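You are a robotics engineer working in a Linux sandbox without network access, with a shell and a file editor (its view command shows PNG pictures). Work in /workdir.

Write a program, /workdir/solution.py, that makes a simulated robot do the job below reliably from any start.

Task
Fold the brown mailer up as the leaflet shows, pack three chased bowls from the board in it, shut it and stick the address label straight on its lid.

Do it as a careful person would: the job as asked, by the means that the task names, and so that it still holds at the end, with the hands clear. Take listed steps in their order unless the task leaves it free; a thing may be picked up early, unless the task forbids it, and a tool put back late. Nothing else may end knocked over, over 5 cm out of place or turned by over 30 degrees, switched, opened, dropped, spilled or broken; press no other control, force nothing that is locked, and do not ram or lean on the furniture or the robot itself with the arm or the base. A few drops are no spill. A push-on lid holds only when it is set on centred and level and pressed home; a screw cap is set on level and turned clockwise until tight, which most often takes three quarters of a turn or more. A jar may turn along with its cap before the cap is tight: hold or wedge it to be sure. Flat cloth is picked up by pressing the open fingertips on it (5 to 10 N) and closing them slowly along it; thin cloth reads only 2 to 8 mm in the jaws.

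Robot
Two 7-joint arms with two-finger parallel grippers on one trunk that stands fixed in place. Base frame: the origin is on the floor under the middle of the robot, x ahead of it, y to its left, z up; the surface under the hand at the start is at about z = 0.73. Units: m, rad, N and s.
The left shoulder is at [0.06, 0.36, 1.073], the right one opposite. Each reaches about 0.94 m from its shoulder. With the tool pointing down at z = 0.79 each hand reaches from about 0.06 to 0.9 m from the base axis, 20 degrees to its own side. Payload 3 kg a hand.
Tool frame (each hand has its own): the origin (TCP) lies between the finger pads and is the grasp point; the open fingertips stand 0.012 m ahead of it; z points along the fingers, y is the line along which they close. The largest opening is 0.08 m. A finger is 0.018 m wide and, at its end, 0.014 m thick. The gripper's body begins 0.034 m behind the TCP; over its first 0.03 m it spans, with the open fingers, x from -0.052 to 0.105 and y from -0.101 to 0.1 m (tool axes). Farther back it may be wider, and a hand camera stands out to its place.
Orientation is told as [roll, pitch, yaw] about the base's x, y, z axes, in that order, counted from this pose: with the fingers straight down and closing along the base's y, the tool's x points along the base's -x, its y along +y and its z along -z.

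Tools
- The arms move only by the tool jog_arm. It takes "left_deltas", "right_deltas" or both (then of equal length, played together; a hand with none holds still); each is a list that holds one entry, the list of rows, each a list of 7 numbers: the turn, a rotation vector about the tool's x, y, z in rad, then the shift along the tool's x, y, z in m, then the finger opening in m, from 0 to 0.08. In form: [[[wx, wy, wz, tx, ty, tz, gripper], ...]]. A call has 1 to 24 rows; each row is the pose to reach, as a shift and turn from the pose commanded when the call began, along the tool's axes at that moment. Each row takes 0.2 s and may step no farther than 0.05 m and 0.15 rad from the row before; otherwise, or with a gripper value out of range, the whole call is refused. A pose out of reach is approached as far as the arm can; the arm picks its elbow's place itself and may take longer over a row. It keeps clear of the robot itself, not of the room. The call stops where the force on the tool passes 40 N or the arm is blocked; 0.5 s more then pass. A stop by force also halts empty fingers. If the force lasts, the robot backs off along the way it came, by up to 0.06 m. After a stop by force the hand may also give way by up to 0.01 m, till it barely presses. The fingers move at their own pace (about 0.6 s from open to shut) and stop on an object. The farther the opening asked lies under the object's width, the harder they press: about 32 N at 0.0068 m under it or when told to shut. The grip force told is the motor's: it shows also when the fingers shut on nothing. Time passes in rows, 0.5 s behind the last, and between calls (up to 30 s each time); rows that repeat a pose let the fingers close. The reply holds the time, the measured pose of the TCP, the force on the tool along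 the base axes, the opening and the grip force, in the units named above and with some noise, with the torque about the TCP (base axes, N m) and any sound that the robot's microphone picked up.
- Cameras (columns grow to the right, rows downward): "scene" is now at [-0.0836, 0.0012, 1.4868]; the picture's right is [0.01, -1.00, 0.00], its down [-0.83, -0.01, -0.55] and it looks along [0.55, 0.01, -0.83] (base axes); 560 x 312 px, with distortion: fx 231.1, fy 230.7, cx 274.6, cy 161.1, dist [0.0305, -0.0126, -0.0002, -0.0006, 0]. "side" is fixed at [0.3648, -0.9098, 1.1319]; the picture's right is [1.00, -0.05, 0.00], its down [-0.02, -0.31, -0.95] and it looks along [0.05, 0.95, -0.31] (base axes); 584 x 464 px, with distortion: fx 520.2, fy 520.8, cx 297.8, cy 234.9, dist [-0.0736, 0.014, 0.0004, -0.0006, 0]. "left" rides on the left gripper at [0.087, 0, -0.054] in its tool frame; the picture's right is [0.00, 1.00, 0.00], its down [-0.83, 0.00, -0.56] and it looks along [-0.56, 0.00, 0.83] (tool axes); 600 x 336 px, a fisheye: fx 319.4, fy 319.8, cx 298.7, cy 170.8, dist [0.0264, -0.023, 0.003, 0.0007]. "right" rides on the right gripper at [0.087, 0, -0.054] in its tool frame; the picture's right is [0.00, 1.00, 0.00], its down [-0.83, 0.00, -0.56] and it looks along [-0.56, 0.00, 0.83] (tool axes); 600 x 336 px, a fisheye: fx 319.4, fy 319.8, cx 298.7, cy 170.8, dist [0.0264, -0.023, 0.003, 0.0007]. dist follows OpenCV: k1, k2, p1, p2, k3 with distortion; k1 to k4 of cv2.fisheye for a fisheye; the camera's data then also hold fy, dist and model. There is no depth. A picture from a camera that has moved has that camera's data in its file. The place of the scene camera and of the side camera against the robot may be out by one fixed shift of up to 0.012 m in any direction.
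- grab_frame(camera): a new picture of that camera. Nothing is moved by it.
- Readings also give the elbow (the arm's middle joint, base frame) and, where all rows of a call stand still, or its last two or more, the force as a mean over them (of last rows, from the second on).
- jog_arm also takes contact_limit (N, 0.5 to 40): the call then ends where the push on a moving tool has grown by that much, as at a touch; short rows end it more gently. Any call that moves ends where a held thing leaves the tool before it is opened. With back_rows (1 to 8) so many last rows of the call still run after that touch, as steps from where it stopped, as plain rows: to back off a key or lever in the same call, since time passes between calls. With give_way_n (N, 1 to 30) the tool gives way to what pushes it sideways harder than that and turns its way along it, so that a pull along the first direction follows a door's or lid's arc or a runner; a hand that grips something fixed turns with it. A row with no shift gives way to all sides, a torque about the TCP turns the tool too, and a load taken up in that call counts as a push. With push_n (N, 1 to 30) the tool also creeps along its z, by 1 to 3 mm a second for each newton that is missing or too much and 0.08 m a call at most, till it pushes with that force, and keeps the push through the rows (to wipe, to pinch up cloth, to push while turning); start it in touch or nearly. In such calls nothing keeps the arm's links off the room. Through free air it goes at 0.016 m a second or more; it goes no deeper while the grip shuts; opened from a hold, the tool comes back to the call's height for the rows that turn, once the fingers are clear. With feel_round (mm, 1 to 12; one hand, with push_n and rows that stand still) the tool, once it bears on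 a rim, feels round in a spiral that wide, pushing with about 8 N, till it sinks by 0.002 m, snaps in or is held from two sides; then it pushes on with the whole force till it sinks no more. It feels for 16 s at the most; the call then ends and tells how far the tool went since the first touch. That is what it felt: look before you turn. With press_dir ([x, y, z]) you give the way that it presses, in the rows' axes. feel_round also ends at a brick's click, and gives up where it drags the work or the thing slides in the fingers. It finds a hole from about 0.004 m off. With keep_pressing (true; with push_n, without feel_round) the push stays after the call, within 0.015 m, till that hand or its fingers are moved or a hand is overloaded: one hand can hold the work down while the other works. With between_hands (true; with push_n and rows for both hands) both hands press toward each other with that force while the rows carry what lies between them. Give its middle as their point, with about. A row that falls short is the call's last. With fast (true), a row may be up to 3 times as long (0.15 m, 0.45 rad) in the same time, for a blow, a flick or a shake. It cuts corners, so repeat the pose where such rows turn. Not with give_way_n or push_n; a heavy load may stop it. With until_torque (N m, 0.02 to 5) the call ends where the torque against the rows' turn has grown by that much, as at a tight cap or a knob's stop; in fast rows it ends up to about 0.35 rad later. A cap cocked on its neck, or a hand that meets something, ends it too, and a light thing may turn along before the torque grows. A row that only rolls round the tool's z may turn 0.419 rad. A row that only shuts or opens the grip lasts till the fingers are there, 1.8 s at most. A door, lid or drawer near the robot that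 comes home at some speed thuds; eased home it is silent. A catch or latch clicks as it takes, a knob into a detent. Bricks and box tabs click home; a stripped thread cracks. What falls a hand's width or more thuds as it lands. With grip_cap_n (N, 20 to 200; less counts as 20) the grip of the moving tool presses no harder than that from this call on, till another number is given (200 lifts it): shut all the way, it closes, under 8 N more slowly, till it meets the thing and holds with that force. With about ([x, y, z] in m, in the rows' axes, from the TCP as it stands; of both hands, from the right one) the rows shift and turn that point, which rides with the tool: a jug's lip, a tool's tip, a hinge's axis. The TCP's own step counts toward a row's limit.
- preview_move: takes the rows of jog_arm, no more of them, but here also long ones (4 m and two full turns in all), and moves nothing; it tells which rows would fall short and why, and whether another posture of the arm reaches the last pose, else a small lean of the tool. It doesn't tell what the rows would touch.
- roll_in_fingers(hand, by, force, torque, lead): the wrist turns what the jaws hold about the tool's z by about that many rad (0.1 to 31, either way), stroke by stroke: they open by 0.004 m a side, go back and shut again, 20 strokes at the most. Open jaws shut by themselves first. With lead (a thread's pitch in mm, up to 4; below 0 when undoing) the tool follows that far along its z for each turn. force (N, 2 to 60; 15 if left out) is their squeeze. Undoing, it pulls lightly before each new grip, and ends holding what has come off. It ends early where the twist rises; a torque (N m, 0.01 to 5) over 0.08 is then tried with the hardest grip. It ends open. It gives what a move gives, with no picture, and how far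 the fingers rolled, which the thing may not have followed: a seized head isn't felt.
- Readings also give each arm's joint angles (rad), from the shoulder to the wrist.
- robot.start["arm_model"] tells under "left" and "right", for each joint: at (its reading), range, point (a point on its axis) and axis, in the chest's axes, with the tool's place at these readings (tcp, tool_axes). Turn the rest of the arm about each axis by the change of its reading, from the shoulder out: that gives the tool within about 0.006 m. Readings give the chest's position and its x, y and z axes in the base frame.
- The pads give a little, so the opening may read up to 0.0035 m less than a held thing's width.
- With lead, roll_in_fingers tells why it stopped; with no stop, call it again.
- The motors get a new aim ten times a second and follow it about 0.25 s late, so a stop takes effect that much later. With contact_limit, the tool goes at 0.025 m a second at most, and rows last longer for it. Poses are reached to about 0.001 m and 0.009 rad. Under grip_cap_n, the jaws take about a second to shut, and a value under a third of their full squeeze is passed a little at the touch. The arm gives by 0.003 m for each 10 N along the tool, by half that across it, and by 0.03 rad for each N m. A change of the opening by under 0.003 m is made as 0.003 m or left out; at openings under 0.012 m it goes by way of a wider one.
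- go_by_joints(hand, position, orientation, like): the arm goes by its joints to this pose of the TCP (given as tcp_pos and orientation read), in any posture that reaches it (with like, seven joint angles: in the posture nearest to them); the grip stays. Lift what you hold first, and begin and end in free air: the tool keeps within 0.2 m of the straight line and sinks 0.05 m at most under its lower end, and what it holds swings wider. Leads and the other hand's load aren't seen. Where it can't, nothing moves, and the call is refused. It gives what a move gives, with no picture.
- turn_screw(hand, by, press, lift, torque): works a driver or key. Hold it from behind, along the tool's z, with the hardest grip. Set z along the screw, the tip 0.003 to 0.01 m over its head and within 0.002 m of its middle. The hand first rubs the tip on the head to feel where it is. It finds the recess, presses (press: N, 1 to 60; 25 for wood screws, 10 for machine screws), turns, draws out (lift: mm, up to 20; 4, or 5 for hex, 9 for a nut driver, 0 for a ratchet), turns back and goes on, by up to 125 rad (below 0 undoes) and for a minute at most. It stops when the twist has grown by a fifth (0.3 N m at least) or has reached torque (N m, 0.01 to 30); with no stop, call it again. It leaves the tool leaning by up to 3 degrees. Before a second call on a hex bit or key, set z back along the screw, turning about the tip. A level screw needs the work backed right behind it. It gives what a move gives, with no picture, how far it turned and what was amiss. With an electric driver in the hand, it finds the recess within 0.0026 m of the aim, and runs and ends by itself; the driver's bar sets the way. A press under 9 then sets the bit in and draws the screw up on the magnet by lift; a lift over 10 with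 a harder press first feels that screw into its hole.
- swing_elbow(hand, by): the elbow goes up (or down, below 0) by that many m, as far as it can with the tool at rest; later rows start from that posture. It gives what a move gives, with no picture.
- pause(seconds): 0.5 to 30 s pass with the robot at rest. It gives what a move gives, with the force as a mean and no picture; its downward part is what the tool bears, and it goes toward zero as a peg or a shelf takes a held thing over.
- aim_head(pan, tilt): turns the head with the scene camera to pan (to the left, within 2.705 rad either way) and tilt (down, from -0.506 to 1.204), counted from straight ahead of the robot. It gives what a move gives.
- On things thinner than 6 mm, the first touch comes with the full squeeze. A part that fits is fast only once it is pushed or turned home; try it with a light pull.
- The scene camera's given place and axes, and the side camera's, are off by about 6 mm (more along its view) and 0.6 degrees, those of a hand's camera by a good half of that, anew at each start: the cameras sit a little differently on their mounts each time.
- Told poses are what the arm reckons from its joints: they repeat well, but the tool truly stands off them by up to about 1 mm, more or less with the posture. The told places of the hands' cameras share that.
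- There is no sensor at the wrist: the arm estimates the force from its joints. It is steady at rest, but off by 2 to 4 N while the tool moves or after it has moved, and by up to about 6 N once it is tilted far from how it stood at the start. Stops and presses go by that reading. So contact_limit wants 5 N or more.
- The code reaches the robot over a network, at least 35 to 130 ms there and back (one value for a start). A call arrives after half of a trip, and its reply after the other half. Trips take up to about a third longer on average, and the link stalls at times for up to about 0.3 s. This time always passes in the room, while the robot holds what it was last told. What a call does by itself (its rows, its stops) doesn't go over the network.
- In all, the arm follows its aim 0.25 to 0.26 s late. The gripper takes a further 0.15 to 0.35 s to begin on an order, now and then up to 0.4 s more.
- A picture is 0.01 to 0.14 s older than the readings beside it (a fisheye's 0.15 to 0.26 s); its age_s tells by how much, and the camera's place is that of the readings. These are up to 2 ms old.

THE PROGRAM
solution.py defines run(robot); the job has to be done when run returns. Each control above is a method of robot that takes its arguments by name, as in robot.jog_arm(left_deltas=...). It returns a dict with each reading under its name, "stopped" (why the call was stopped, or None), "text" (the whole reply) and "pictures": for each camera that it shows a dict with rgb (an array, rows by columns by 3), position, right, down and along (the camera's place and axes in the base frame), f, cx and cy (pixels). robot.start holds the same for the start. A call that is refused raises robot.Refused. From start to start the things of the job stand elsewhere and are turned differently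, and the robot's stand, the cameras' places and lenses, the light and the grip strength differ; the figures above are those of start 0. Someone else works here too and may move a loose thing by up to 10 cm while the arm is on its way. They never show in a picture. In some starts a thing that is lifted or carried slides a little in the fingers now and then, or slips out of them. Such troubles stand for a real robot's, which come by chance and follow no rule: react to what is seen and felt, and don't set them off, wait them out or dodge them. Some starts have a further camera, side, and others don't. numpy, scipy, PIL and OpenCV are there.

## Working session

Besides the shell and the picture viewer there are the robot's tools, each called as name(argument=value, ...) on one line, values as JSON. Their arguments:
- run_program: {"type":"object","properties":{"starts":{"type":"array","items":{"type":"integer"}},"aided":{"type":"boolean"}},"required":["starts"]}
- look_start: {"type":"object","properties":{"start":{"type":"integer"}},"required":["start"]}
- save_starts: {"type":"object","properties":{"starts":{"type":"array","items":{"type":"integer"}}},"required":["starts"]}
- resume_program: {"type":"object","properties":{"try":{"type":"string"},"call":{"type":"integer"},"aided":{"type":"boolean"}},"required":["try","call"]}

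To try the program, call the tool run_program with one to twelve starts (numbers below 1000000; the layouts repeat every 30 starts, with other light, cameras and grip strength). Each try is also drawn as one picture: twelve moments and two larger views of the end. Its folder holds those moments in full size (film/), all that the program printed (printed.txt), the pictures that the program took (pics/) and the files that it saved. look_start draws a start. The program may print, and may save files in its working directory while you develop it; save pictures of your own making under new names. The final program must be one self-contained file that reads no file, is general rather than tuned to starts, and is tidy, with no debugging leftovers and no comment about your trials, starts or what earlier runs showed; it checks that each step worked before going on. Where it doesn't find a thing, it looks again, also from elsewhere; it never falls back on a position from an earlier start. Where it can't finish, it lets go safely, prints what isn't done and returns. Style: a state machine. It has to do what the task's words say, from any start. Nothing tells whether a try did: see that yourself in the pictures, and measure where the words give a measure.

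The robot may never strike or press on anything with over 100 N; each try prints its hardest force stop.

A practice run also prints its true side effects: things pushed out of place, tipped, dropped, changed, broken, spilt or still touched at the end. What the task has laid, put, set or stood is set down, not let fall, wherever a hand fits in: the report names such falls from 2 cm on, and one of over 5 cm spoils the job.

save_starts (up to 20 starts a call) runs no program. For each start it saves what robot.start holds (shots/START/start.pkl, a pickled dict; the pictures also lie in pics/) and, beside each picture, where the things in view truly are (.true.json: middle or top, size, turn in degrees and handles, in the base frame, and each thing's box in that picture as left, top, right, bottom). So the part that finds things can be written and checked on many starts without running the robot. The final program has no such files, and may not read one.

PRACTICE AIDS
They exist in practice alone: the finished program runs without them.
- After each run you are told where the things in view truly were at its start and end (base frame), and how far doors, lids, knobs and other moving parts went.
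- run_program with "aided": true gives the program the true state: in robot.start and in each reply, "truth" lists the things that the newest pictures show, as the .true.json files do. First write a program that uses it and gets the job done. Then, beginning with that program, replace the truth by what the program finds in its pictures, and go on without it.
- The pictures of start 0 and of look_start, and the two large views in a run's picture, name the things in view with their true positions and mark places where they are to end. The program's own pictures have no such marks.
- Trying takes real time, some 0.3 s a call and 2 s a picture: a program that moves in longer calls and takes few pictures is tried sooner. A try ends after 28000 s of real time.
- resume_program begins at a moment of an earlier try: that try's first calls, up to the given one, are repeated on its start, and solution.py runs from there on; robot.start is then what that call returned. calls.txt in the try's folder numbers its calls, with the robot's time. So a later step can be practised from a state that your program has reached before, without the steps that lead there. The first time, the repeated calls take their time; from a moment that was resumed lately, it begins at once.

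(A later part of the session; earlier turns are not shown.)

```bash
cd /workdir; wc -l src/*.py; cat dev/final; cat dev/mk3; cat dev/res
```

```text
  168 src/a_geo.py
  272 src/b_arms.py
  196 src/c_moves.py
   77 src/d_layout.py
  199 src/d_scene.py
  200 src/d_view.py
  741 src/e_job.py
 1853 total
#!/bin/bash
cd /workdir; cat src/a_geo.py src/b_arms.py src/c_moves.py src/d_layout.py src/d_view.py src/d_scene.py src/e_job.py > solution.py; python3 -c "import ast;ast.parse(open('solution.py').read())"
#!/bin/bash
cd /workdir; cat src/a_geo.py src/b_arms.py src/c_moves.py src/d_layout.py src/d_view.py src/d_scene.py dev/dev2.py dev/shadow.py src/e_job.py $(for f in "$@"; do echo dev/$f; done) > solution.py; python3 -c "import ast;ast.parse(open('solution.py').read())"
#!/usr/bin/env python3
"""res RUN TIME extra.py|first[:last] -> builds solution.py to resume at the last call up to TIME"""
import sys,pickle,glob,os,subprocess,numpy as np,re
os.chdir('/workdir'); RUN,T=sys.argv[1],float(sys.argv[2])
f=open(f'runs/{RUN}/log.pkl','rb'); L=[]
while f.peek(1): L.append(pickle.load(f))
i=max(i for i,r in enumerate(L) if r['time']<=T+0.5); r=L[i]
nxt=L[min(i+1,len(L)-1)]
S=nxt.get('job') if len(sys.argv)>4 else r.get('job')
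P=lambda p:(np.array(p[0]).tolist(),np.array(p[1]).tolist())
if not S:
    exec(open('dev/dry0.py').read()); n=int(RUN.split('start')[1])%30; fk_=Fake(n,0,False); TT={t['name']:t for t in fk_.start['truth']}
    D=[pickle.load(open(p,'rb')) for p in sorted(glob.glob(f'runs/{RUN}/p*.pkl'))]; k=max(k for k,d in enumerate(D) if d['reply']['time']<=T+0.5); d=D[k]
    out=open(f'runs/{RUN}/out.txt').read(); m=[m for m in re.finditer(r'<\d+ t(\d+)> M=(\S+),(\S+),(\S+)',out) if float(m[1])<=T+1][-1]
    Q=lambda p:(p.p.tolist(),p.R.tolist())
    S=dict(box=Q(flat(*map(float,m.groups()[1:]))),angles={a:float(b) for a,b in d['expected'][2].items()},edge=float(re.search(r'edge (\d+)',out)[1]),board=Q(flat(*tpose(TT['board']).p[:2],yaw_of(tpose(TT['board'])),10)),label=Q(tpose(TT['address label'])),
      loose=[(tpose(t).p+(0,0,11)).tolist() for t in fk_.start['truth'] if 'bowl' in t['name']],packed=[],mounts={c:P(next(e['mount'] for e in D[7:] if c in e['picture'].get('camera',c) and e['picture']['f']==fk_.start['pictures'][c]['f'])) if 0 else P(pickle.load(open(sorted(glob.glob(f'runs/{RUN}/p*_{c}.pkl'))[4],'rb'))['mount']) for c in('left','right')},redness={a:float(b) for a,b in d['redness'].items()},holding=[],latched=[])
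S['aim']={k:P(a) for k,a in nxt['aim'].items()}
calls=[l.split() for l in open(f'runs/{RUN}/calls.txt')]; call=max(int(c[0]) for c in calls if c[0].isdigit() and float(c[1])<=r['time']+0.06)
x=sys.argv[3]
subprocess.run(['dev/mk3']+[x]*x.endswith('.py'))
with open('solution.py','a') as f:
    f.write(f'\nSTATE={S!r}\n')
    if not x.endswith('.py'): f.write(f'def run(robot): go_on(resumed(robot),{x.replace(":",",")})\n')
print("try",RUN,'call',call,'t',r['time'],r['where'])
```

```bash
cd /workdir; cat src/e_job.py
```

```text
# ---------------------------------------------------------------- the job

SAFE_HEIGHT = 235.0             # fingertips this high pass over the upright lid
BOWL_PLACES = [((34, -2), (56, 26)), ((-34, -2), (-56, 26)), ((0, -11), None)]    # set down at, pushed on to
TRIES = 3

State = namedtuple("State", "name action creases is_done")


def ears(side):
    return [part(side, "back ear"), part(side, "front ear")]


class Job:
    def __init__(self, robot):
        self.arms = Arms(robot)
        self.scene = Scene(self.arms)
        self.angles = self.scene.angles
        self.go, self.travel = self.arms.go, self.arms.travel
        self.work, self.wait = self.arms.work, self.arms.wait
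        self.troubles = (Failed, robot.Refused)
        self.holding, self.latched = set(), set()
        self.attempt, self.berth, self.labelled = 0, None, False

    # ---- the state machine

    def states(self):
        """In the leaflet's order: what each state does, which creases it moves and how to tell that it worked."""
        def past(angle, *creases):
            return lambda: all(self.angles[name] > angle for name in creases)

        def side_states(side):
            outer, top, inner = (part(side, name) for name in SIDE_CHAIN)
            walls = ["front", "back"] * (side == LEFT)
            return [
                State(f"fold the {HAND[side]} ears in", lambda: self.fold_ears(side), walls + ears(side), past(55, *ears(side))),
                State(f"raise the {HAND[side]} side", lambda: self.raise_side(side), walls + [outer], past(25, outer)),
                State(f"roll the {HAND[side]} side in", lambda: self.fold_side(side), walls + [outer, (top, inner)],
                      lambda: side in self.latched and past(78, outer, top)()),
            ]

        def wing_state(side):
            wing = part(side, "wing")
            return State(f"fold the {wing}", lambda: self.fold_wing(side), [wing], past(78, wing))

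        front = ["front", part(LEFT, "front ear"), part(RIGHT, "front ear")]
        return [
            State("find the things", self.survey, [], lambda: self.scene.loose),
            State("lift the front wall", self.lift_front, front, lambda: self.holding or past(38, "front")()),
            State("crease the front wall", self.crease_front, front, past(88, "front")),
            State("start the back crease", self.crease_back, ["back", "front"], past(12, "back")),
            State("lift the back wall", self.lift_back, ["back"], past(33, "back")),
            State("crease the back wall", self.push_back_over, ["back", "front"], past(76, "back")),
            *side_states(LEFT),
            *side_states(RIGHT),
            State("pack the bowls", self.pack, [], lambda: len(self.scene.packed) >= 3),
            State("fold the tuck flap", self.fold_tuck, ["tuck"], past(55, "tuck")),
            wing_state(LEFT),
            wing_state(RIGHT),
            State("bend the lid forward", self.bend_lid, ["lid"], past(30, "lid")),
            State("shut the lid", self.shut, ["lid"], past(85, "lid")),
            State("stick the label on", self.stick_label, ["lid"], lambda: self.labelled),
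        ]

    def run(self):
        states = self.states()
        while states and self.attempt < TRIES:
            if self.carry_out(states[0]):
                states, self.attempt = states[1:], 0
            else:
                self.attempt += 1
        if states:
            print("Not done:", "; ".join(state.name for state in states))
        self.withdraw()

    def carry_out(self, state):
        """One attempt at a state, followed by a look at what came of it."""
        print(f"{state.name}, attempt {self.attempt + 1}")
        if not (self.succeeds(self.square_up) and self.succeeds(state.action)):
            self.withdraw()
        if (self.scene.loose or self.scene.packed) and not self.succeeds(self.look, *state.creases):
            self.withdraw()
            return False
        return state.is_done()

    def succeeds(self, action, *arguments):
        try:
            action(*arguments)
        except self.troubles as trouble:
            print(f"Trouble: {trouble}")
            return False
        return True

    def withdraw(self):
        """Backs out of the last stroke, lets go of what the hands hold or press and takes them up out of the work."""
        def lift(side):
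            hand = self.arms[side]
            if side in self.holding or hand.opening < hand.width - 0.5:
                self.work({side: [hand.pose, min(hand.width + 20, 80)]}, GENTLE)
            if hand.pose.p[2] < SAFE_HEIGHT - 20:
                back = hand.pose @ Pose((0, 0, -50))
                self.go({side: [back, back.shifted(0, 0, max(SAFE_HEIGHT - back.p[2], 0))]}, 15)

        self.succeeds(self.arms.retrace)
        for side in sorted(HAND, key=lambda side: (side in self.holding, -self.arms[side].pose.p[2])):
            self.succeeds(lift, side)
        self.holding.clear()

    # ---- getting about

    @property
    def box(self):
        return self.scene.box

    def at(self, point, R):
        return self.box @ place(point, R)

    def outward(self, pose, side, x, y, z):
        """The pose shifted along the mailer's axes, x toward this side."""
        return pose.shifted(*self.box.R @ (side * x, y, z))

    def perch(self, side):
        """Where a hand waits and looks at the mailer from."""
        x, y, _ = clear_of_shoulder(side, self.box.p + (side * 160, -110, 0))
        return place((x, y, SAFE_HEIGHT), attitude(side, np.degrees(np.arctan2(y - self.box.p[1] - 40, 160))))

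    def rest(self, *sides):
        for side in sides:
            self.travel(side, self.perch(side))

    def look(self, *creases):
        """Looks at the mailer with the hands that do not hold it."""
        sides = [side for side in (RIGHT, LEFT) if side not in self.holding]
        self.rest(*sides)
        self.scene.follow(self.scene.views(*sides), creases)

    def survey(self):
        self.go({side: [80, place((side * (330 + 30 * self.attempt), 400, 300), attitude(side, -90))] for side in HAND})
        overview, views = self.scene.find_blank(0.9 - 0.1 * self.attempt), []
        x, y, _ = self.box((0, 40, 0))
        for heading, dx, dy, z in ((-90, 210 + 40 * self.attempt, -150, 270), (0, 150, -60, 200)):
            self.go({side: [place(clear_of_shoulder(side, (x + side * dx, y + dy, z)), attitude(side, heading))]
                     for side in HAND})
            views += self.scene.views(LEFT, RIGHT)
        self.rest(LEFT, RIGHT)
        self.scene.take_stock(overview, views + self.scene.views(LEFT, RIGHT))

    def station(self, y, left_room, right_room, behind=80):
        """A square place for the mailer at depth y, near the middle, with this room to either side."""
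        low, high = self.scene.free_span(y - 80, y + behind)
        low, high = low + left_room, high - right_room
        return Pose((np.clip(0, low, high) if low < high else (low + high) / 2, y, 0))

    def depth(self, nearest, farthest):
        """The handiest depth for the mailer within these distances from the table's edge."""
        return np.clip(500, self.scene.edge + nearest, self.scene.edge + farthest)

    # ---- moving and holding the mailer

    def slide(self, goal):
        """Slides the flat blank over the table between two fingertips, one in a notch on either side."""
        def hands(boxes, out, *heights):
            return {side: [0] + [in_notch(side, box, out, z) for box in boxes for z in heights] for side in HAND}

        self.go(hands([self.box], 8, 110))
        self.go(hands([self.box], 8, 12), 14)
        self.go(hands([self.box], 8, 1), GENTLE)
        self.work(hands([self.box], 0, 1), GENTLE)
        self.work(hands(self.scene.free_way(goal), 0, 1), 12)
        self.scene.box = goal
        self.go(hands([goal], 3, 1, 100), 20)
        self.look()

    def pinch_front(self, side, x, lean, elbow=0):
        pose = self.box @ front_pinch(side, x, 89, lean)
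        self.travel(side, pose @ Pose((0, 0, -75)), elbow)
        self.go({side: [30, pose]}, 15)
        self.close_on(side, "front wall")
        self.angles["front"] = 89

    def close_on(self, side, panel):
        self.arms.seize(side, panel, 1, 11)
        self.holding.add(side)

    def carry(self, side, goal):
        """Draws the mailer to `goal` with the hand that holds it."""
        now = self.arms[side].aim
        then = goal @ self.box.inverse() @ now
        self.work({side: [now.shifted(0, 0, 2), then.shifted(0, 0, 2), then]}, 15)
        self.scene.box = self.berth = goal

    def square_up(self):
        """Puts the open mailer back where it was last set down, if it has been knocked out of that place."""
        if not self.berth or self.holding or self.angles["front"] < 75 or self.angles["lid"] > 20:
            return
        if np.linalg.norm(self.berth.p - self.box.p) > 20 or abs(yaw_of(self.box)) > 6:
            side = LEFT if LEFT in self.latched or self.angles[part(LEFT, "outer")] < 15 else RIGHT
            self.pinch_front(side, *FRONT_HOLDS[side])
            self.carry(side, self.berth)
            self.let_go(side)
            self.look()

    def bear_down(self, side, by):
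        self.work({side: [self.arms[side].aim.shifted(0, 0, -by)]}, 2)

    def let_go(self, side, opening=30):
        self.work({side: [self.arms[side].pose]}, 2)
        self.arms.grip(side, opening)
        self.holding.discard(side)
        self.go({side: [self.arms[side].aim @ Pose((0, 0, -65))]}, 30)

    def pin(self, side, pose, opening, elbow=0):
        """Presses the card on the table with the fingertips at `pose`."""
        self.travel(side, pose.shifted(0, 0, 80), elbow)
        self.go({side: [opening, pose.shifted(0, 0, 16)]}, 20)
        self.work({side: [pose]}, GENTLE)
        self.bear_down(side, np.clip((16 - self.arms[side].force[2]) / 2.5, -2, 3))

    def hold_wall(self, side):
        pose = self.at((side * 99.8, -42, 32), attitude(side, -90))
        self.travel(side, pose.shifted(0, 0, 80))
        self.go({side: [40, pose]}, 16)
        self.arms.seize(side, "side wall", 6, 14)
        self.bear_down(side, 4)

    # ---- front and back wall

    def bring_to_edge(self):
        """Squares the blank with its front wall over the table's edge, where a finger gets under it.
        It has some play between the fingers, so each further slide aims past the goal by what was missing."""
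        edge = self.scene.edge
        least, most = 13, np.clip(edge - ROBOT_FRONT - 5, 21, 35)
        aim = goal = self.station(edge + HALF_DEPTH + FRONT_HEIGHT - (least + most) / 2, 232, 232)
        for _ in range(2 * TRIES):
            overhang = edge - self.box(wall_point("front", LIFTER_X, FRONT_HEIGHT, 0))[1]
            if least <= overhang <= most and abs(self.box.p[0] - goal.p[0]) < 15 and abs(yaw_of(self.box)) < 5:
                return
            self.slide(aim)
            x, y, _ = aim.p + np.clip(goal.p - self.box.p, -6, 6)
            aim = flat(x, y, yaw_of(aim) - np.clip(yaw_of(self.box), -2, 2))
        raise Failed("the blank does not slide into place")

    def lift_front(self):
        """Lifts the front wall by its overhanging edge, and closes the right hand on it once it is upright."""
        def closing(opening):
            return [opening, self.box @ front_lift(92, opening)]

        first = self.angles["front"]
        if first < 25:
            self.bring_to_edge()
        holder = self.box @ place((-52, 68, 1), turn(EX, -3.5) @ attitude(LEFT, 0, 20), (0, 42, TIP))
        start = self.box @ front_lift(first, gap=6 + first / 5)
        self.travel(RIGHT, start.shifted(30, max(360 - start.p[1], 0), 80), 30)
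        self.pin(LEFT, holder, 80)
        self.go({RIGHT: [80, start.shifted(0, 0, 22)]}, 20)
        self.go({RIGHT: [start]}, GENTLE)
        if self.arms[RIGHT].pose.p[2] > start.p[2] + 3:
            raise Failed("the finger does not get past the table's edge")
        self.work({RIGHT: [self.box @ front_lift(first)]}, 2)
        self.work({RIGHT: [self.box @ front_lift(angle) for angle in steps(first, 92, 6)]
                   + [item for opening in steps(80, 12, 14) for item in closing(opening)]})
        self.arms.ease(LEFT)
        self.close_on(RIGHT, "front wall")
        self.go({LEFT: [self.outward(holder, LEFT, 30, 0, 90)]}, 30)
        self.work({RIGHT: [self.box @ front_pinch(RIGHT, LIFTER_X, 90, LIFTER_LEAN, 37)]}, GENTLE)
        self.angles["front"] = 90

    def stand_front_up(self):
        """Takes the slanting front wall between the right fingers, which set it upright as they close."""
        def astride(share):
            return self.box @ front_pinch(RIGHT, LIFTER_X, 90, LIFTER_LEAN, 37).shifted(0, share * (rear + fore) / 2, 0)

        angle = self.angles["front"]
        rear, fore = 16 - 24 * cos(angle) / sin(angle), -16 - FRONT_HEIGHT * cos(angle)
        self.travel(RIGHT, astride(1).shifted(0, 0, 70))
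        self.go({RIGHT: [rear - fore, astride(1)]}, 15)
        self.work({RIGHT: [item for share in steps(1, 0, 0.2)
                           for item in (12 + share * (rear - fore - 12), astride(share))]})
        self.close_on(RIGHT, "front wall")

    def crease_front(self):
        """Leans the front wall over in the right hand; the left then presses it further by its edge,
        so that it springs back to square."""
        def presser(angle, bearing=4.0):
            return (self.box @ front_press(angle)).shifted(0, 0, -bearing)

        deepest, hand = 153 + 3 * self.attempt, self.arms[LEFT]
        if not self.holding:
            self.stand_front_up()
        self.carry(RIGHT, self.station(self.depth(75, 165), 232, 232, 220))
        self.angles["front"] = 90
        self.look()
        upright = self.box.inverse() @ self.arms[RIGHT].pose
        self.work({RIGHT: [self.box @ hinge(vec(0, -HALF_DEPTH, MID), -EX, angle) @ upright for angle in steps(0, 28, 4)]})
        self.travel(LEFT, presser(114, -50))
        self.go({LEFT: [0, presser(114, -10)]}, 10)
        self.work({LEFT: [presser(114, 6)]}, GENTLE)
        self.let_go(RIGHT)
        self.work({LEFT: [presser(angle) for angle in steps(114, deepest, 5)]}, 5)
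        for _ in range(3):
            self.wait(1)
            self.bear_down(LEFT, np.clip(hand.pose.p[2] - presser(deepest, 0).p[2], -3, 4))
        self.wait(3)
        self.work({LEFT: [presser(angle, 1) for angle in steps(deepest, 110, 6)]}, 6)
        self.go({LEFT: [presser(98, -10), presser(95, -50)]}, 12)
        self.angles.update({"front": springs_back_to(deepest), **{part(side, "front ear"): -34 for side in HAND}})

    def crease_back(self):
        """Tips the base up about the pinned back wall; let down again, it lifts the lid off the table."""
        def tipped(first, last):
            return [self.box @ tipping(angle) @ front_pinch(LEFT, 70, 89 - min(angle, 10), 15)
                    for angle in steps(first, last, 4)]

        holder = self.at((70, 100, -2), attitude(RIGHT, 90, 15, 45))
< truncated lines 317-431 >
...       self.work({-side: tipped}, 8)
        self.go({side: [self.outward(start, side, 14, 0, 0), start]}, 12)
        self.work({-side: tipped[-2::-1],
                   side: [self.box @ side_lift(side, 20 * share, 24 * (1 - share)) for share in steps(0, 1, 1 / 8)]}, 5)
        self.work({side: lifter(20, 50, 6) + lifter(50, 92, 6)}, 10)
        self.wait(2)
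        self.work({side: lifter(92, 52, 10) + lifter(52, 38, 14)}, 20)
        self.angles[part(side, "outer")] = 40
        self.go({side: [self.outward(self.arms[side].aim, side, 22, 0, 50)]}, 20)

    def hold_lid(self, side):
        """Holds the back wall square, and the mailer down, by the end of the tuck flap."""
        first, now = self.angles["back"], self.arms[side].aim
        pose = self.box @ lid_pinch(side, first)
        above = pose @ Pose((0, 0, -45))
        self.go({side: [70, now.shifted(0, 0, above.p[2] - now.p[2]), above, pose]}, 30)
        self.close_on(side, "tuck flap")
        self.work({side: [(self.box @ lid_pinch(side, angle)).shifted(0, 0, -4)
                          for angle in (first, *steps(first, 93, 3))]}, 4)
        self.angles["back"] = 92

    def roll_side(self, side):
        """Rolls the inner wall over the ears and squeezes it against the outer one."""
        def astride(x, z, opening=56):
            return self.box @ straddle(side, x, z, opening)

        def raised(angle):
            x, _, z = side_point(side, (angle, 0, 0), 111.3)[0]
            return astride(side * x + 14, z - 17)

        def bent(angle):
            x, _, z = side_point(side, (90, angle, 0), WALL_HEIGHT + np.interp(angle, (0, 90), (40, 46)))[0]
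            return astride(side * x + 14, z)

        def leaning(lean, opening):
            return [opening, self.box @ hinge(vec(side * 105, 0, 38), side * EY, lean) @ straddle(side, 105 - opening, 38, opening)]

        rolled_before = self.angles[part(side, "top")] > 28
        start = astride(35 + WALL_HEIGHT * cos(self.angles[part(side, "outer")]), 38, 80) if rolled_before else raised(38)
        self.travel(side, start.shifted(0, 0, 70))
        self.go({side: [80 if rolled_before else 56, start]}, 16)
        if rolled_before:
            reach_over = [(0, 80), (18, 80), (35, 80), (35, 64), (35, 48), (18, 45), (0, 42)]
            self.work({side: [item for state in reach_over for item in leaning(*state)]}, 6)
        else:
            self.work({side: [*map(raised, steps(38, 90, 6)), *map(bent, steps(0, 92, 8))]}, 8)
            self.wait(2)
            self.work({side: [astride(64, 42), 42, astride(63, 40, 42)]}, 4)
        self.work({side: [astride(63, 13, 42)]}, 4)
        for opening in (30, 20, 12):
            self.work({side: [opening, astride(105 - opening, 13, opening)]}, GENTLE)
            self.wait(0.5)
        self.arms.grip(side, 0)

    def press_tabs_home(self, side, clicks):
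        """Presses the palm on top of the rolled wall till its tabs have clicked into their slots.
        The fingers keep the tabs over the slots, but so lightly that the inner wall can sink between them."""
        def astride(z):
            return self.box @ straddle(side, 95, z, 10)

        for opening in (9, 8, 7, 6) * 2:
            if side in self.latched or self.arms[side].width > 18:
                break
            self.work({side: [14, astride(14)]}, GENTLE)
            self.arms.grip(side, opening)
            self.work({side: [astride(3)]}, 2)
            self.wait(1)
            self.work({side: [astride(11)]}, GENTLE)
            if self.arms.clicks > clicks:
                self.latched.add(side)
        self.arms.grip(side, 70)
        self.angles.update({part(side, name): 90 for name in ("front ear", "back ear")})
        self.angles.update({part(side, name): 90 if side in self.latched else 54 for name in SIDE_CHAIN})
        self.go({side: [astride(100)]}, 20)

    # ---- the bowls

    def pack(self):
        self.travel(RIGHT, place((320, self.box.p[1], SAFE_HEIGHT), attitude(RIGHT, -45)))
        if self.attempt:
            self.look_into_box()
        for _ in range(3 - len(self.scene.packed)):
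            count = len(self.scene.packed)
            self.pack_bowl(*BOWL_PLACES[count])
            self.look_into_box()
            if len(self.scene.packed) <= count:
                raise Failed("the bowl is not in the mailer")

    def look_into_box(self):
        self.travel(LEFT, self.at((0, -30, 120), attitude(LEFT, -90)))
        views = self.scene.views(LEFT, RIGHT)
        self.scene.follow(views, [])
        self.scene.find_packed_bowls(views[0])
        self.go({LEFT: [self.at((-260, -40, 150), attitude(LEFT, -90))]})

    def find_bowl(self):
        """Brings the open left hand over the nearest loose bowl, and returns the middle of its rim."""
        R = attitude(LEFT, -90)
        lookouts = [self.scene.board((0, y, 220)) for y in (-60, 90)] + [self.box((-200, -40, 220))]
        bowl = None
        for _ in range(8):
            if not self.scene.loose and not lookouts:
                break
            if bowl is not None and not is_apart(bowl, self.scene.loose):
                target = min(self.scene.loose, key=lambda other: np.linalg.norm(other - bowl))
                if height < 100:
                    return target
                bowl, height = target, 75
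                self.go({LEFT: [upright_or_leaning(LEFT, (*bowl[:2], height + TIP))]})
            else:
                bowl, height = min(self.scene.loose, key=lambda p: p[1], default=None), 150
                point = lookouts.pop(0) if bowl is None else (bowl[0], bowl[1] - 20, height)
                self.travel(LEFT, place(clear_of_shoulder(LEFT, point), R))
                self.arms.grip(LEFT, 80)
            self.scene.find_loose_bowls(*self.scene.views(LEFT))
        raise Failed("no loose bowl is to be seen")

    def pack_bowl(self, spot, corner):
        R = attitude(LEFT, -90)

        def inside(x, y, z):
            return self.at((x, y, z), R)

        def above(z):
            return upright_or_leaning(LEFT, (*bowl[:2], z + TIP))

        bowl = self.find_bowl()
        self.go({LEFT: [above(55), above(bowl[2] - 11)]}, 15)
        self.arms.seize(LEFT, "bowl", 46, 58)
        self.scene.loose = [other for other in self.scene.loose if other is not bowl]
        x, y = spot
        abreast = place((min(bowl[0], self.box.p[0] - 240), self.box((0, y, 0))[1], 54), R)
        self.work({LEFT: [above(54), abreast, inside(-160, y, 54), inside(-150, y, 80), inside(x, y, 80),
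                          inside(x, y, 22)]}, 35, bears=())
        self.work({LEFT: [inside(x, y, 13)]}, GENTLE)
        self.arms.grip(LEFT, 62)
        self.go({LEFT: [inside(x, y, 45)]}, 20)
        if corner:
            self.go({LEFT: [24, inside(x, y, 46), inside(x, y - 40, 45), inside(x, y - 40, 14)]}, 15)
            self.work({LEFT: [inside(x, y - 30, 14), inside(corner[0], corner[1] - 33, 14)]}, 6)
            self.go({LEFT: [inside(corner[0], corner[1] - 40, 14)]}, 6)
        self.go({LEFT: [inside(x, -30, 100), 80, inside(0, -30, 120)]})

    # ---- tuck flap, wings and lid

    def fold_tuck(self):
        def pinched(first, last, size):
            return [self.box @ tuck_pinch(angle) for angle in steps(first, last, size)]

        self.hold_wall(RIGHT)
        pose = self.box @ tuck_pinch(0)
        self.travel(LEFT, pose.shifted(0, 0, 60))
        self.go({LEFT: [40, pose]}, 15)
        self.arms.seize(LEFT, "tuck flap", 1, 11)
        self.work({LEFT: pinched(0, 62, 4)})
        self.wait(3)
        self.work({LEFT: pinched(62, 31, 6)})
        self.angles["tuck"] = 33
        self.arms.grip(LEFT, 30)
        self.go({LEFT: [self.arms[LEFT].aim @ Pose((0, 0, -45))]})
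        start, end = self.box @ tuck_push(18), self.box @ tuck_push(125)
        self.go({LEFT: [start.shifted(0, 0, 35), start]})
        self.work({LEFT: [self.box @ tuck_push(angle) for angle in steps(18, 125, 6)]}, 6)
        self.wait(5)
        self.work({LEFT: [80, end.shifted(0, -16, 0)]}, GENTLE)
        self.angles["tuck"] = springs_back_to(125)
        self.go({LEFT: [end.shifted(0, -18, 80)]}, 20)
        self.rest(LEFT)
        self.let_go(RIGHT, 40)

    def fold_wing(self, side):
        def pusher(first, last, size):
            return [self.box @ wing_push(side, angle) for angle in steps(first, last, size)]

        start = self.box @ wing_push(side, -12)
        self.travel(side, self.outward(start, side, 80, -20, 90))
        self.hold_wall(-side)
        self.go({side: [0, self.outward(start, side, 40, 0, 20), start]}, 25)
        self.work({side: pusher(-12, 164, 8)}, 8)
        self.wait(6)
        self.work({side: pusher(164, 80, 12)}, 12)
        self.angles[part(side, "wing")] = 88
        self.go({side: [self.outward(self.arms[side].aim, side, 90, -30, 50)]})
        self.let_go(-side, 40)

    def bend_lid(self):
        def drawn(first, last):
            return [self.box @ lid_draw(angle) for angle in steps(first, last, 3)]

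        first = self.angles["lid"]
        start = self.box @ lid_draw(first)
        self.travel(RIGHT, start.shifted(0, 0, 70))
        self.go({RIGHT: [0, start.shifted(0, 0, 18)]}, 10)
        self.work({RIGHT: [start]}, GENTLE)
        self.work({RIGHT: drawn(first, 78)}, 6)
        self.wait(3)
        self.work({RIGHT: drawn(78, 45)}, 8)
        self.angles["lid"] = springs_back_to(78)
        self.go({RIGHT: [self.arms[RIGHT].aim.shifted(0, 0, 60)]}, 12)

    def shut(self):
        def astride(states):
            poses = [lid_straddle(*state) for state in states]
            return [item for opening, pose in poses for item in (opening, self.box @ pose)]

        tuck = self.angles["tuck"]
        opening, start = astride([(60, tuck)])
        home = astride([(90, 114, 1)])[1]
        stop = self.box @ backstop()
        behind = self.outward(stop, LEFT, 0, 22, 0)
        self.travel(LEFT, self.outward(behind, LEFT, 130, 0, 130), 25)
        self.go({LEFT: [80, self.outward(behind, LEFT, 20, 10, 70), behind]}, 25)
        self.work({LEFT: [stop]}, GENTLE)
        self.travel(RIGHT, self.outward(start, RIGHT, 20, -15, 90))
        self.go({RIGHT: [opening, start.shifted(0, 0, 50)]}, 15)
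        self.work({RIGHT: [start]}, 4)
        self.work({RIGHT: astride((60, angle) for angle in steps(tuck, 118, 4))}, GENTLE)
        self.wait(0.5)
        self.work({RIGHT: astride((angle, 179 - angle) for angle in steps(60, 70, 2))}, GENTLE)
        self.work({RIGHT: astride([(72, 114, 0.25), (74, 114, 0.45)])}, GENTLE)
        self.go({LEFT: [behind, self.outward(behind, LEFT, 30, 25, 30), self.outward(behind, LEFT, 170, 10, 60)]}, 25)
        self.work({RIGHT: astride((angle, 114, min((angle - 70) / 8, 1)) for angle in steps(74, 90, 2))}, GENTLE)
        self.bear_down(RIGHT, 7)
        self.wait(3)
        self.work({RIGHT: [home]}, GENTLE)
        self.angles["lid"] = 90
        self.go({RIGHT: [home.shifted(0, 0, 70)]}, 12)

    # ---- the label

    def stick_label(self):
        def room(way):
            wrist = (self.scene.label @ label_pinch(way, -56, 59))(WRIST)
            return min(np.linalg.norm(wrist - SHOULDER), ROOMY)

        label = self.label_on_lid() if self.attempt else None
        if not label:
            way = max(HAND, key=room)
            self.take_label(way)
            self.lay_label(way)
            self.look("lid")
            label = self.label_on_lid()
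        if not label:
            raise Failed("the label is not on the lid")
        self.press_label(label)
        self.labelled = True

    def travel_sideways(self, way, pose):
        self.travel(RIGHT, pose, wrist=(1.5 * way, 1.3, -0.7 * way))

    def take_label(self, way):
        """Peels the label off its feeder. If it is gone from there it may cling to a finger, so they shut all the same."""
        self.travel(RIGHT, place(clear_of_shoulder(RIGHT, self.scene.label((-40, -20, 130))), attitude(RIGHT, -60)))
        label = self.scene.find_label(self.scene.views(RIGHT), self.scene.label, (120, 120))
        if not label:
            return self.arms.grip(RIGHT, 0)
        self.scene.set_label(label)
        pinch = label @ label_pinch(way, -26, 4)
        before = pinch.shifted(*label.R @ (0, -30, 30))
        self.travel_sideways(way, before.shifted(0, 0, 40))
        self.go({RIGHT: [44, before]}, 15)
        self.go({RIGHT: [pinch]}, 8)
        self.arms.grip(RIGHT, 0)
        self.work({RIGHT: [pinch.shifted(*label.R @ (0, -14, 70))]}, 5)

    def lay_label(self, way):
        """Sets the label's far edge on the lid and rolls it down from there, allowing for how it sits in the fingers.
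        The left hand holds it down while the right one pulls free of the glue."""
        hand, seat = self.arms[RIGHT], held_label(way)
        aside = self.at((-200, 100, SAFE_HEIGHT), attitude(LEFT, 20))
        self.travel(LEFT, aside)
        self.travel_sideways(way, self.box @ label_lowered(way, LABEL_TOUCH + 40))
        self.travel(LEFT, self.at((-50, 150, 225), attitude(LEFT, 60)))
        self.go({RIGHT: [self.box @ label_lowered(way, LABEL_TOUCH + 15)]}, 10)
        views = self.scene.views(LEFT)
        self.scene.follow(views, [])
        held = self.scene.find_label(views, hand.pose @ seat, (18, 18))
        if not held:
            raise Failed("the label is not in the fingers")
        slip = (hand.pose @ seat).inverse() @ held
        regrip = seat @ flat(slip.p[0], 0, yaw_of(slip)).inverse() @ seat.inverse()
        heights = steps(LABEL_TOUCH + 15, 15, 3)
        self.work({RIGHT: [self.box @ label_lowered(way, height) @ regrip for height in heights]}, GENTLE)
        holder = self.box @ label_holder()
        self.go({LEFT: [12, self.outward(holder, LEFT, 0, 50, 90), holder.shifted(0, 0, 20)]}, 25)
        self.work({LEFT: [holder.shifted(0, 0, -5)]}, GENTLE)
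        self.work({RIGHT: [10, hand.aim @ Pose((0, 5 * way, 0))]}, GENTLE)
        self.wait(1)
        self.work({RIGHT: [self.outward(hand.aim, RIGHT, 0, -45, 0)]}, GENTLE)
        self.arms.ease(LEFT)
        self.go({LEFT: [holder.shifted(0, 0, 20), self.outward(holder, LEFT, 60, 70, 110)]}, 25)
        self.go({RIGHT: [self.outward(hand.aim, RIGHT, 0, -10, 90)]}, 15)
        self.travel(LEFT, aside)

    def label_on_lid(self):
        return self.scene.find_label(self.scene.views(LEFT, RIGHT), self.box @ Pose((0, 0, RIM - 2)), (66, 24))

    def press_label(self, label):
        """Dabs the label down all over, from its stuck end on."""
        def tip(x, y, z):
            return label @ place((x, y, z), attitude(RIGHT, -90))

        spots = [(x, y) for y in (30, 10, -10, -30) for x in (-15, 15)]
        self.travel(RIGHT, tip(*spots[0], 60))
        self.go({RIGHT: [0, tip(*spots[0], 12)]}, 15)
        self.work({RIGHT: [tip(*spot, z) for spot in spots for z in (8, -5, -5, -5, 8)]}, 5)
        self.go({RIGHT: [tip(*spots[-1], 60)]}, 20)


def run(robot):
    Job(robot).run()
```

```bash
cd /workdir; sed -n 312,436p src/e_job.py
```

```text
        def tipped(first, last):
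            return [self.box @ tipping(angle) @ front_pinch(LEFT, 70, 89 - min(angle, 10), 15)
                    for angle in steps(first, last, 4)]

        holder = self.at((70, 100, -2), attitude(RIGHT, 90, 15, 45))
        self.pinch_front(LEFT, 70, 15)
        self.pin(RIGHT, holder, 0, 20)
        self.work({LEFT: tipped(0, 60)})
        self.wait(3)
        self.work({LEFT: tipped(60, 30)})
        self.arms.ease(RIGHT)
        self.go({RIGHT: [holder.shifted(10, 10, 42), holder.shifted(90, 10, 110)]}, 25)
        self.travel(RIGHT, self.at((270, 60, 200), attitude(RIGHT, 0)))
        self.work({LEFT: tipped(30, 0)})
        self.angles["back"] = 22
        self.carry(LEFT, self.station(self.depth(45, 165), 232, 232, 220))
        self.let_go(LEFT)

    def lift_back(self):
        def lifter(first, last):
            return [self.box @ back_lift(angle) for angle in steps(first, last, 6)]

        first, holder = self.angles["back"], self.at((-30, -22, -3), attitude(LEFT, -90, 8, -90))
        start = self.box @ back_lift(first - 3)
        self.travel(RIGHT, start.shifted(130, -20, 110))
        self.pin(LEFT, holder, 70)
        self.go({RIGHT: [0, start.shifted(50, 0, 50), start]}, 25)
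        self.work({RIGHT: lifter(first, 100)}, 20)
        self.wait(3)
        self.work({RIGHT: lifter(100, 40)}, 25)
        self.angles["back"] = 54
        self.arms.ease(LEFT)
        self.go({LEFT: [holder.shifted(0, 0, 80)], RIGHT: [self.arms[RIGHT].aim.shifted(150, -20, 60)]}, 25)

    def push_back_over(self):
        def pusher(first, last, *height):
            return [self.box @ back_push(angle, *height) for angle in steps(first, last, 5)]

        first, holder = self.angles["back"], self.at((-198, 0, -4), attitude(LEFT, 0))
        start = (self.box @ back_push(first, 215)).shifted(0, 10, -22)
        self.pin(LEFT, holder, 50)
        self.travel(RIGHT, self.outward(start, RIGHT, 170, -30, 50))
        self.go({RIGHT: [0, self.outward(start, RIGHT, 120, 0, 0), start]})
        self.work({RIGHT: pusher(first, 132)}, 20)
        self.work({RIGHT: [self.box @ back_push(132, 60), self.box @ back_push(134, 46)]}, 12)
        self.work({RIGHT: pusher(134, 158, 46)}, 4)
        self.wait(6)
        self.work({RIGHT: [self.box @ back_push(132, 46), self.box @ back_push(130)] + pusher(130, 78)}, 20)
        self.angles["back"] = 86
        self.arms.ease(LEFT)
        self.go({RIGHT: [self.arms[RIGHT].aim.shifted(0, 10, 60)], LEFT: [holder.shifted(0, 0, 110)]})
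        self.go({RIGHT: [self.at((200, 30, 260), attitude(RIGHT, -90))]})

    # ---- ears and side walls

    def hold_front(self, side):
        """Takes the mailer by its front wall to where there is room to work on its other side, and holds it there."""
        if side in self.holding:
            return
        self.pinch_front(side, *FRONT_HOLDS[side])
        self.carry(side, self.station(self.depth(65, 260), *((240, 232) if side == RIGHT else (120, 326))))
        self.bear_down(side, 6)
        self.look()

    def fold_ears(self, side):
        self.hold_front(-side)
        if self.angles[part(side, "back ear")] <= 55:
            self.fold_ear(side, "back ear", back_ear_push, (-23, 136, 66), [(50, -5, 120), (18, 0, 50)], (20, -10, 70))
        if self.angles[part(side, "front ear")] <= 55:
            self.fold_ear(side, "front ear", front_ear_push, (-45, 145, 72), [(0, 0, 70)], (25, -10, 70))

    def fold_side(self, side):
        if side == RIGHT:
            self.hold_front(LEFT)
        else:
            if self.holding:
                self.let_go(RIGHT)
                self.scene.follow(self.scene.views(LEFT), ["back"])
            self.hold_lid(RIGHT)
            self.look(part(side, "outer"))
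        clicks = self.arms.clicks
        self.roll_side(side)
        self.press_tabs_home(side, clicks)
        if side == RIGHT:
            self.bear_down(LEFT, -6)
            self.rest(RIGHT)
            self.carry(LEFT, self.station(self.depth(65, 260), 220, 240))
        self.let_go(-side)
        self.go({-side: [self.outward(self.arms[-side].aim, -side, 0, -50, 0)]})
        self.angles["back"] = self.angles["front"] = 90

    def fold_ear(self, side, name, push, stroke, way_in, way_out):
        def pusher(first, last, size):
            poses = [push(side, self.angles, angle) for angle in steps(first, last, size)]
            return [item for opening, pose in poses for item in (opening, self.box @ pose)]

        first, deepest, last = stroke
        opening, start = push(side, self.angles, first)
        start = self.box @ start
        way_in = [self.outward(start, side, *shift) for shift in way_in]
        self.travel(side, way_in[0], 22 if (side, name) == (RIGHT, "back ear") else 0)
        self.go({side: [opening, *way_in, start]}, 20)
        self.work({side: pusher(first, deepest, 10)}, 10)
        self.wait(3)
        self.work({side: pusher(deepest, last, 12)}, 14)
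        self.angles[part(side, name)] = springs_back_to(deepest - 8)
        self.go({side: [self.outward(self.arms[side].aim, side, *way_out)]}, 30)

    def raise_side(self, side):
        """The holding hand tips the mailer back, so that a finger gets under the side and raises it."""
        def lifter(first, last, size):
            return [self.box @ side_lift(side, angle) for angle in steps(first, last, size)]

        self.hold_front(-side)
        holder, start = self.arms[-side].aim, self.box @ side_lift(side, 0, 24)
        tipped = [self.box @ tipping(angle) @ self.box.inverse() @ holder.shifted(0, 0, min(angle, 5))
                  for angle in range(0, 25, 3)]
        self.travel(side, self.outward(start, side, 35, -20, 90))
        self.go({side: [0, self.outward(start, side, 14, 0, 40)]})
        self.work({-side: tipped}, 8)
        self.go({side: [self.outward(start, side, 14, 0, 0), start]}, 12)
        self.work({-side: tipped[-2::-1],
                   side: [self.box @ side_lift(side, 20 * share, 24 * (1 - share)) for share in steps(0, 1, 1 / 8)]}, 5)
        self.work({side: lifter(20, 50, 6) + lifter(50, 92, 6)}, 10)
        self.wait(2)
```

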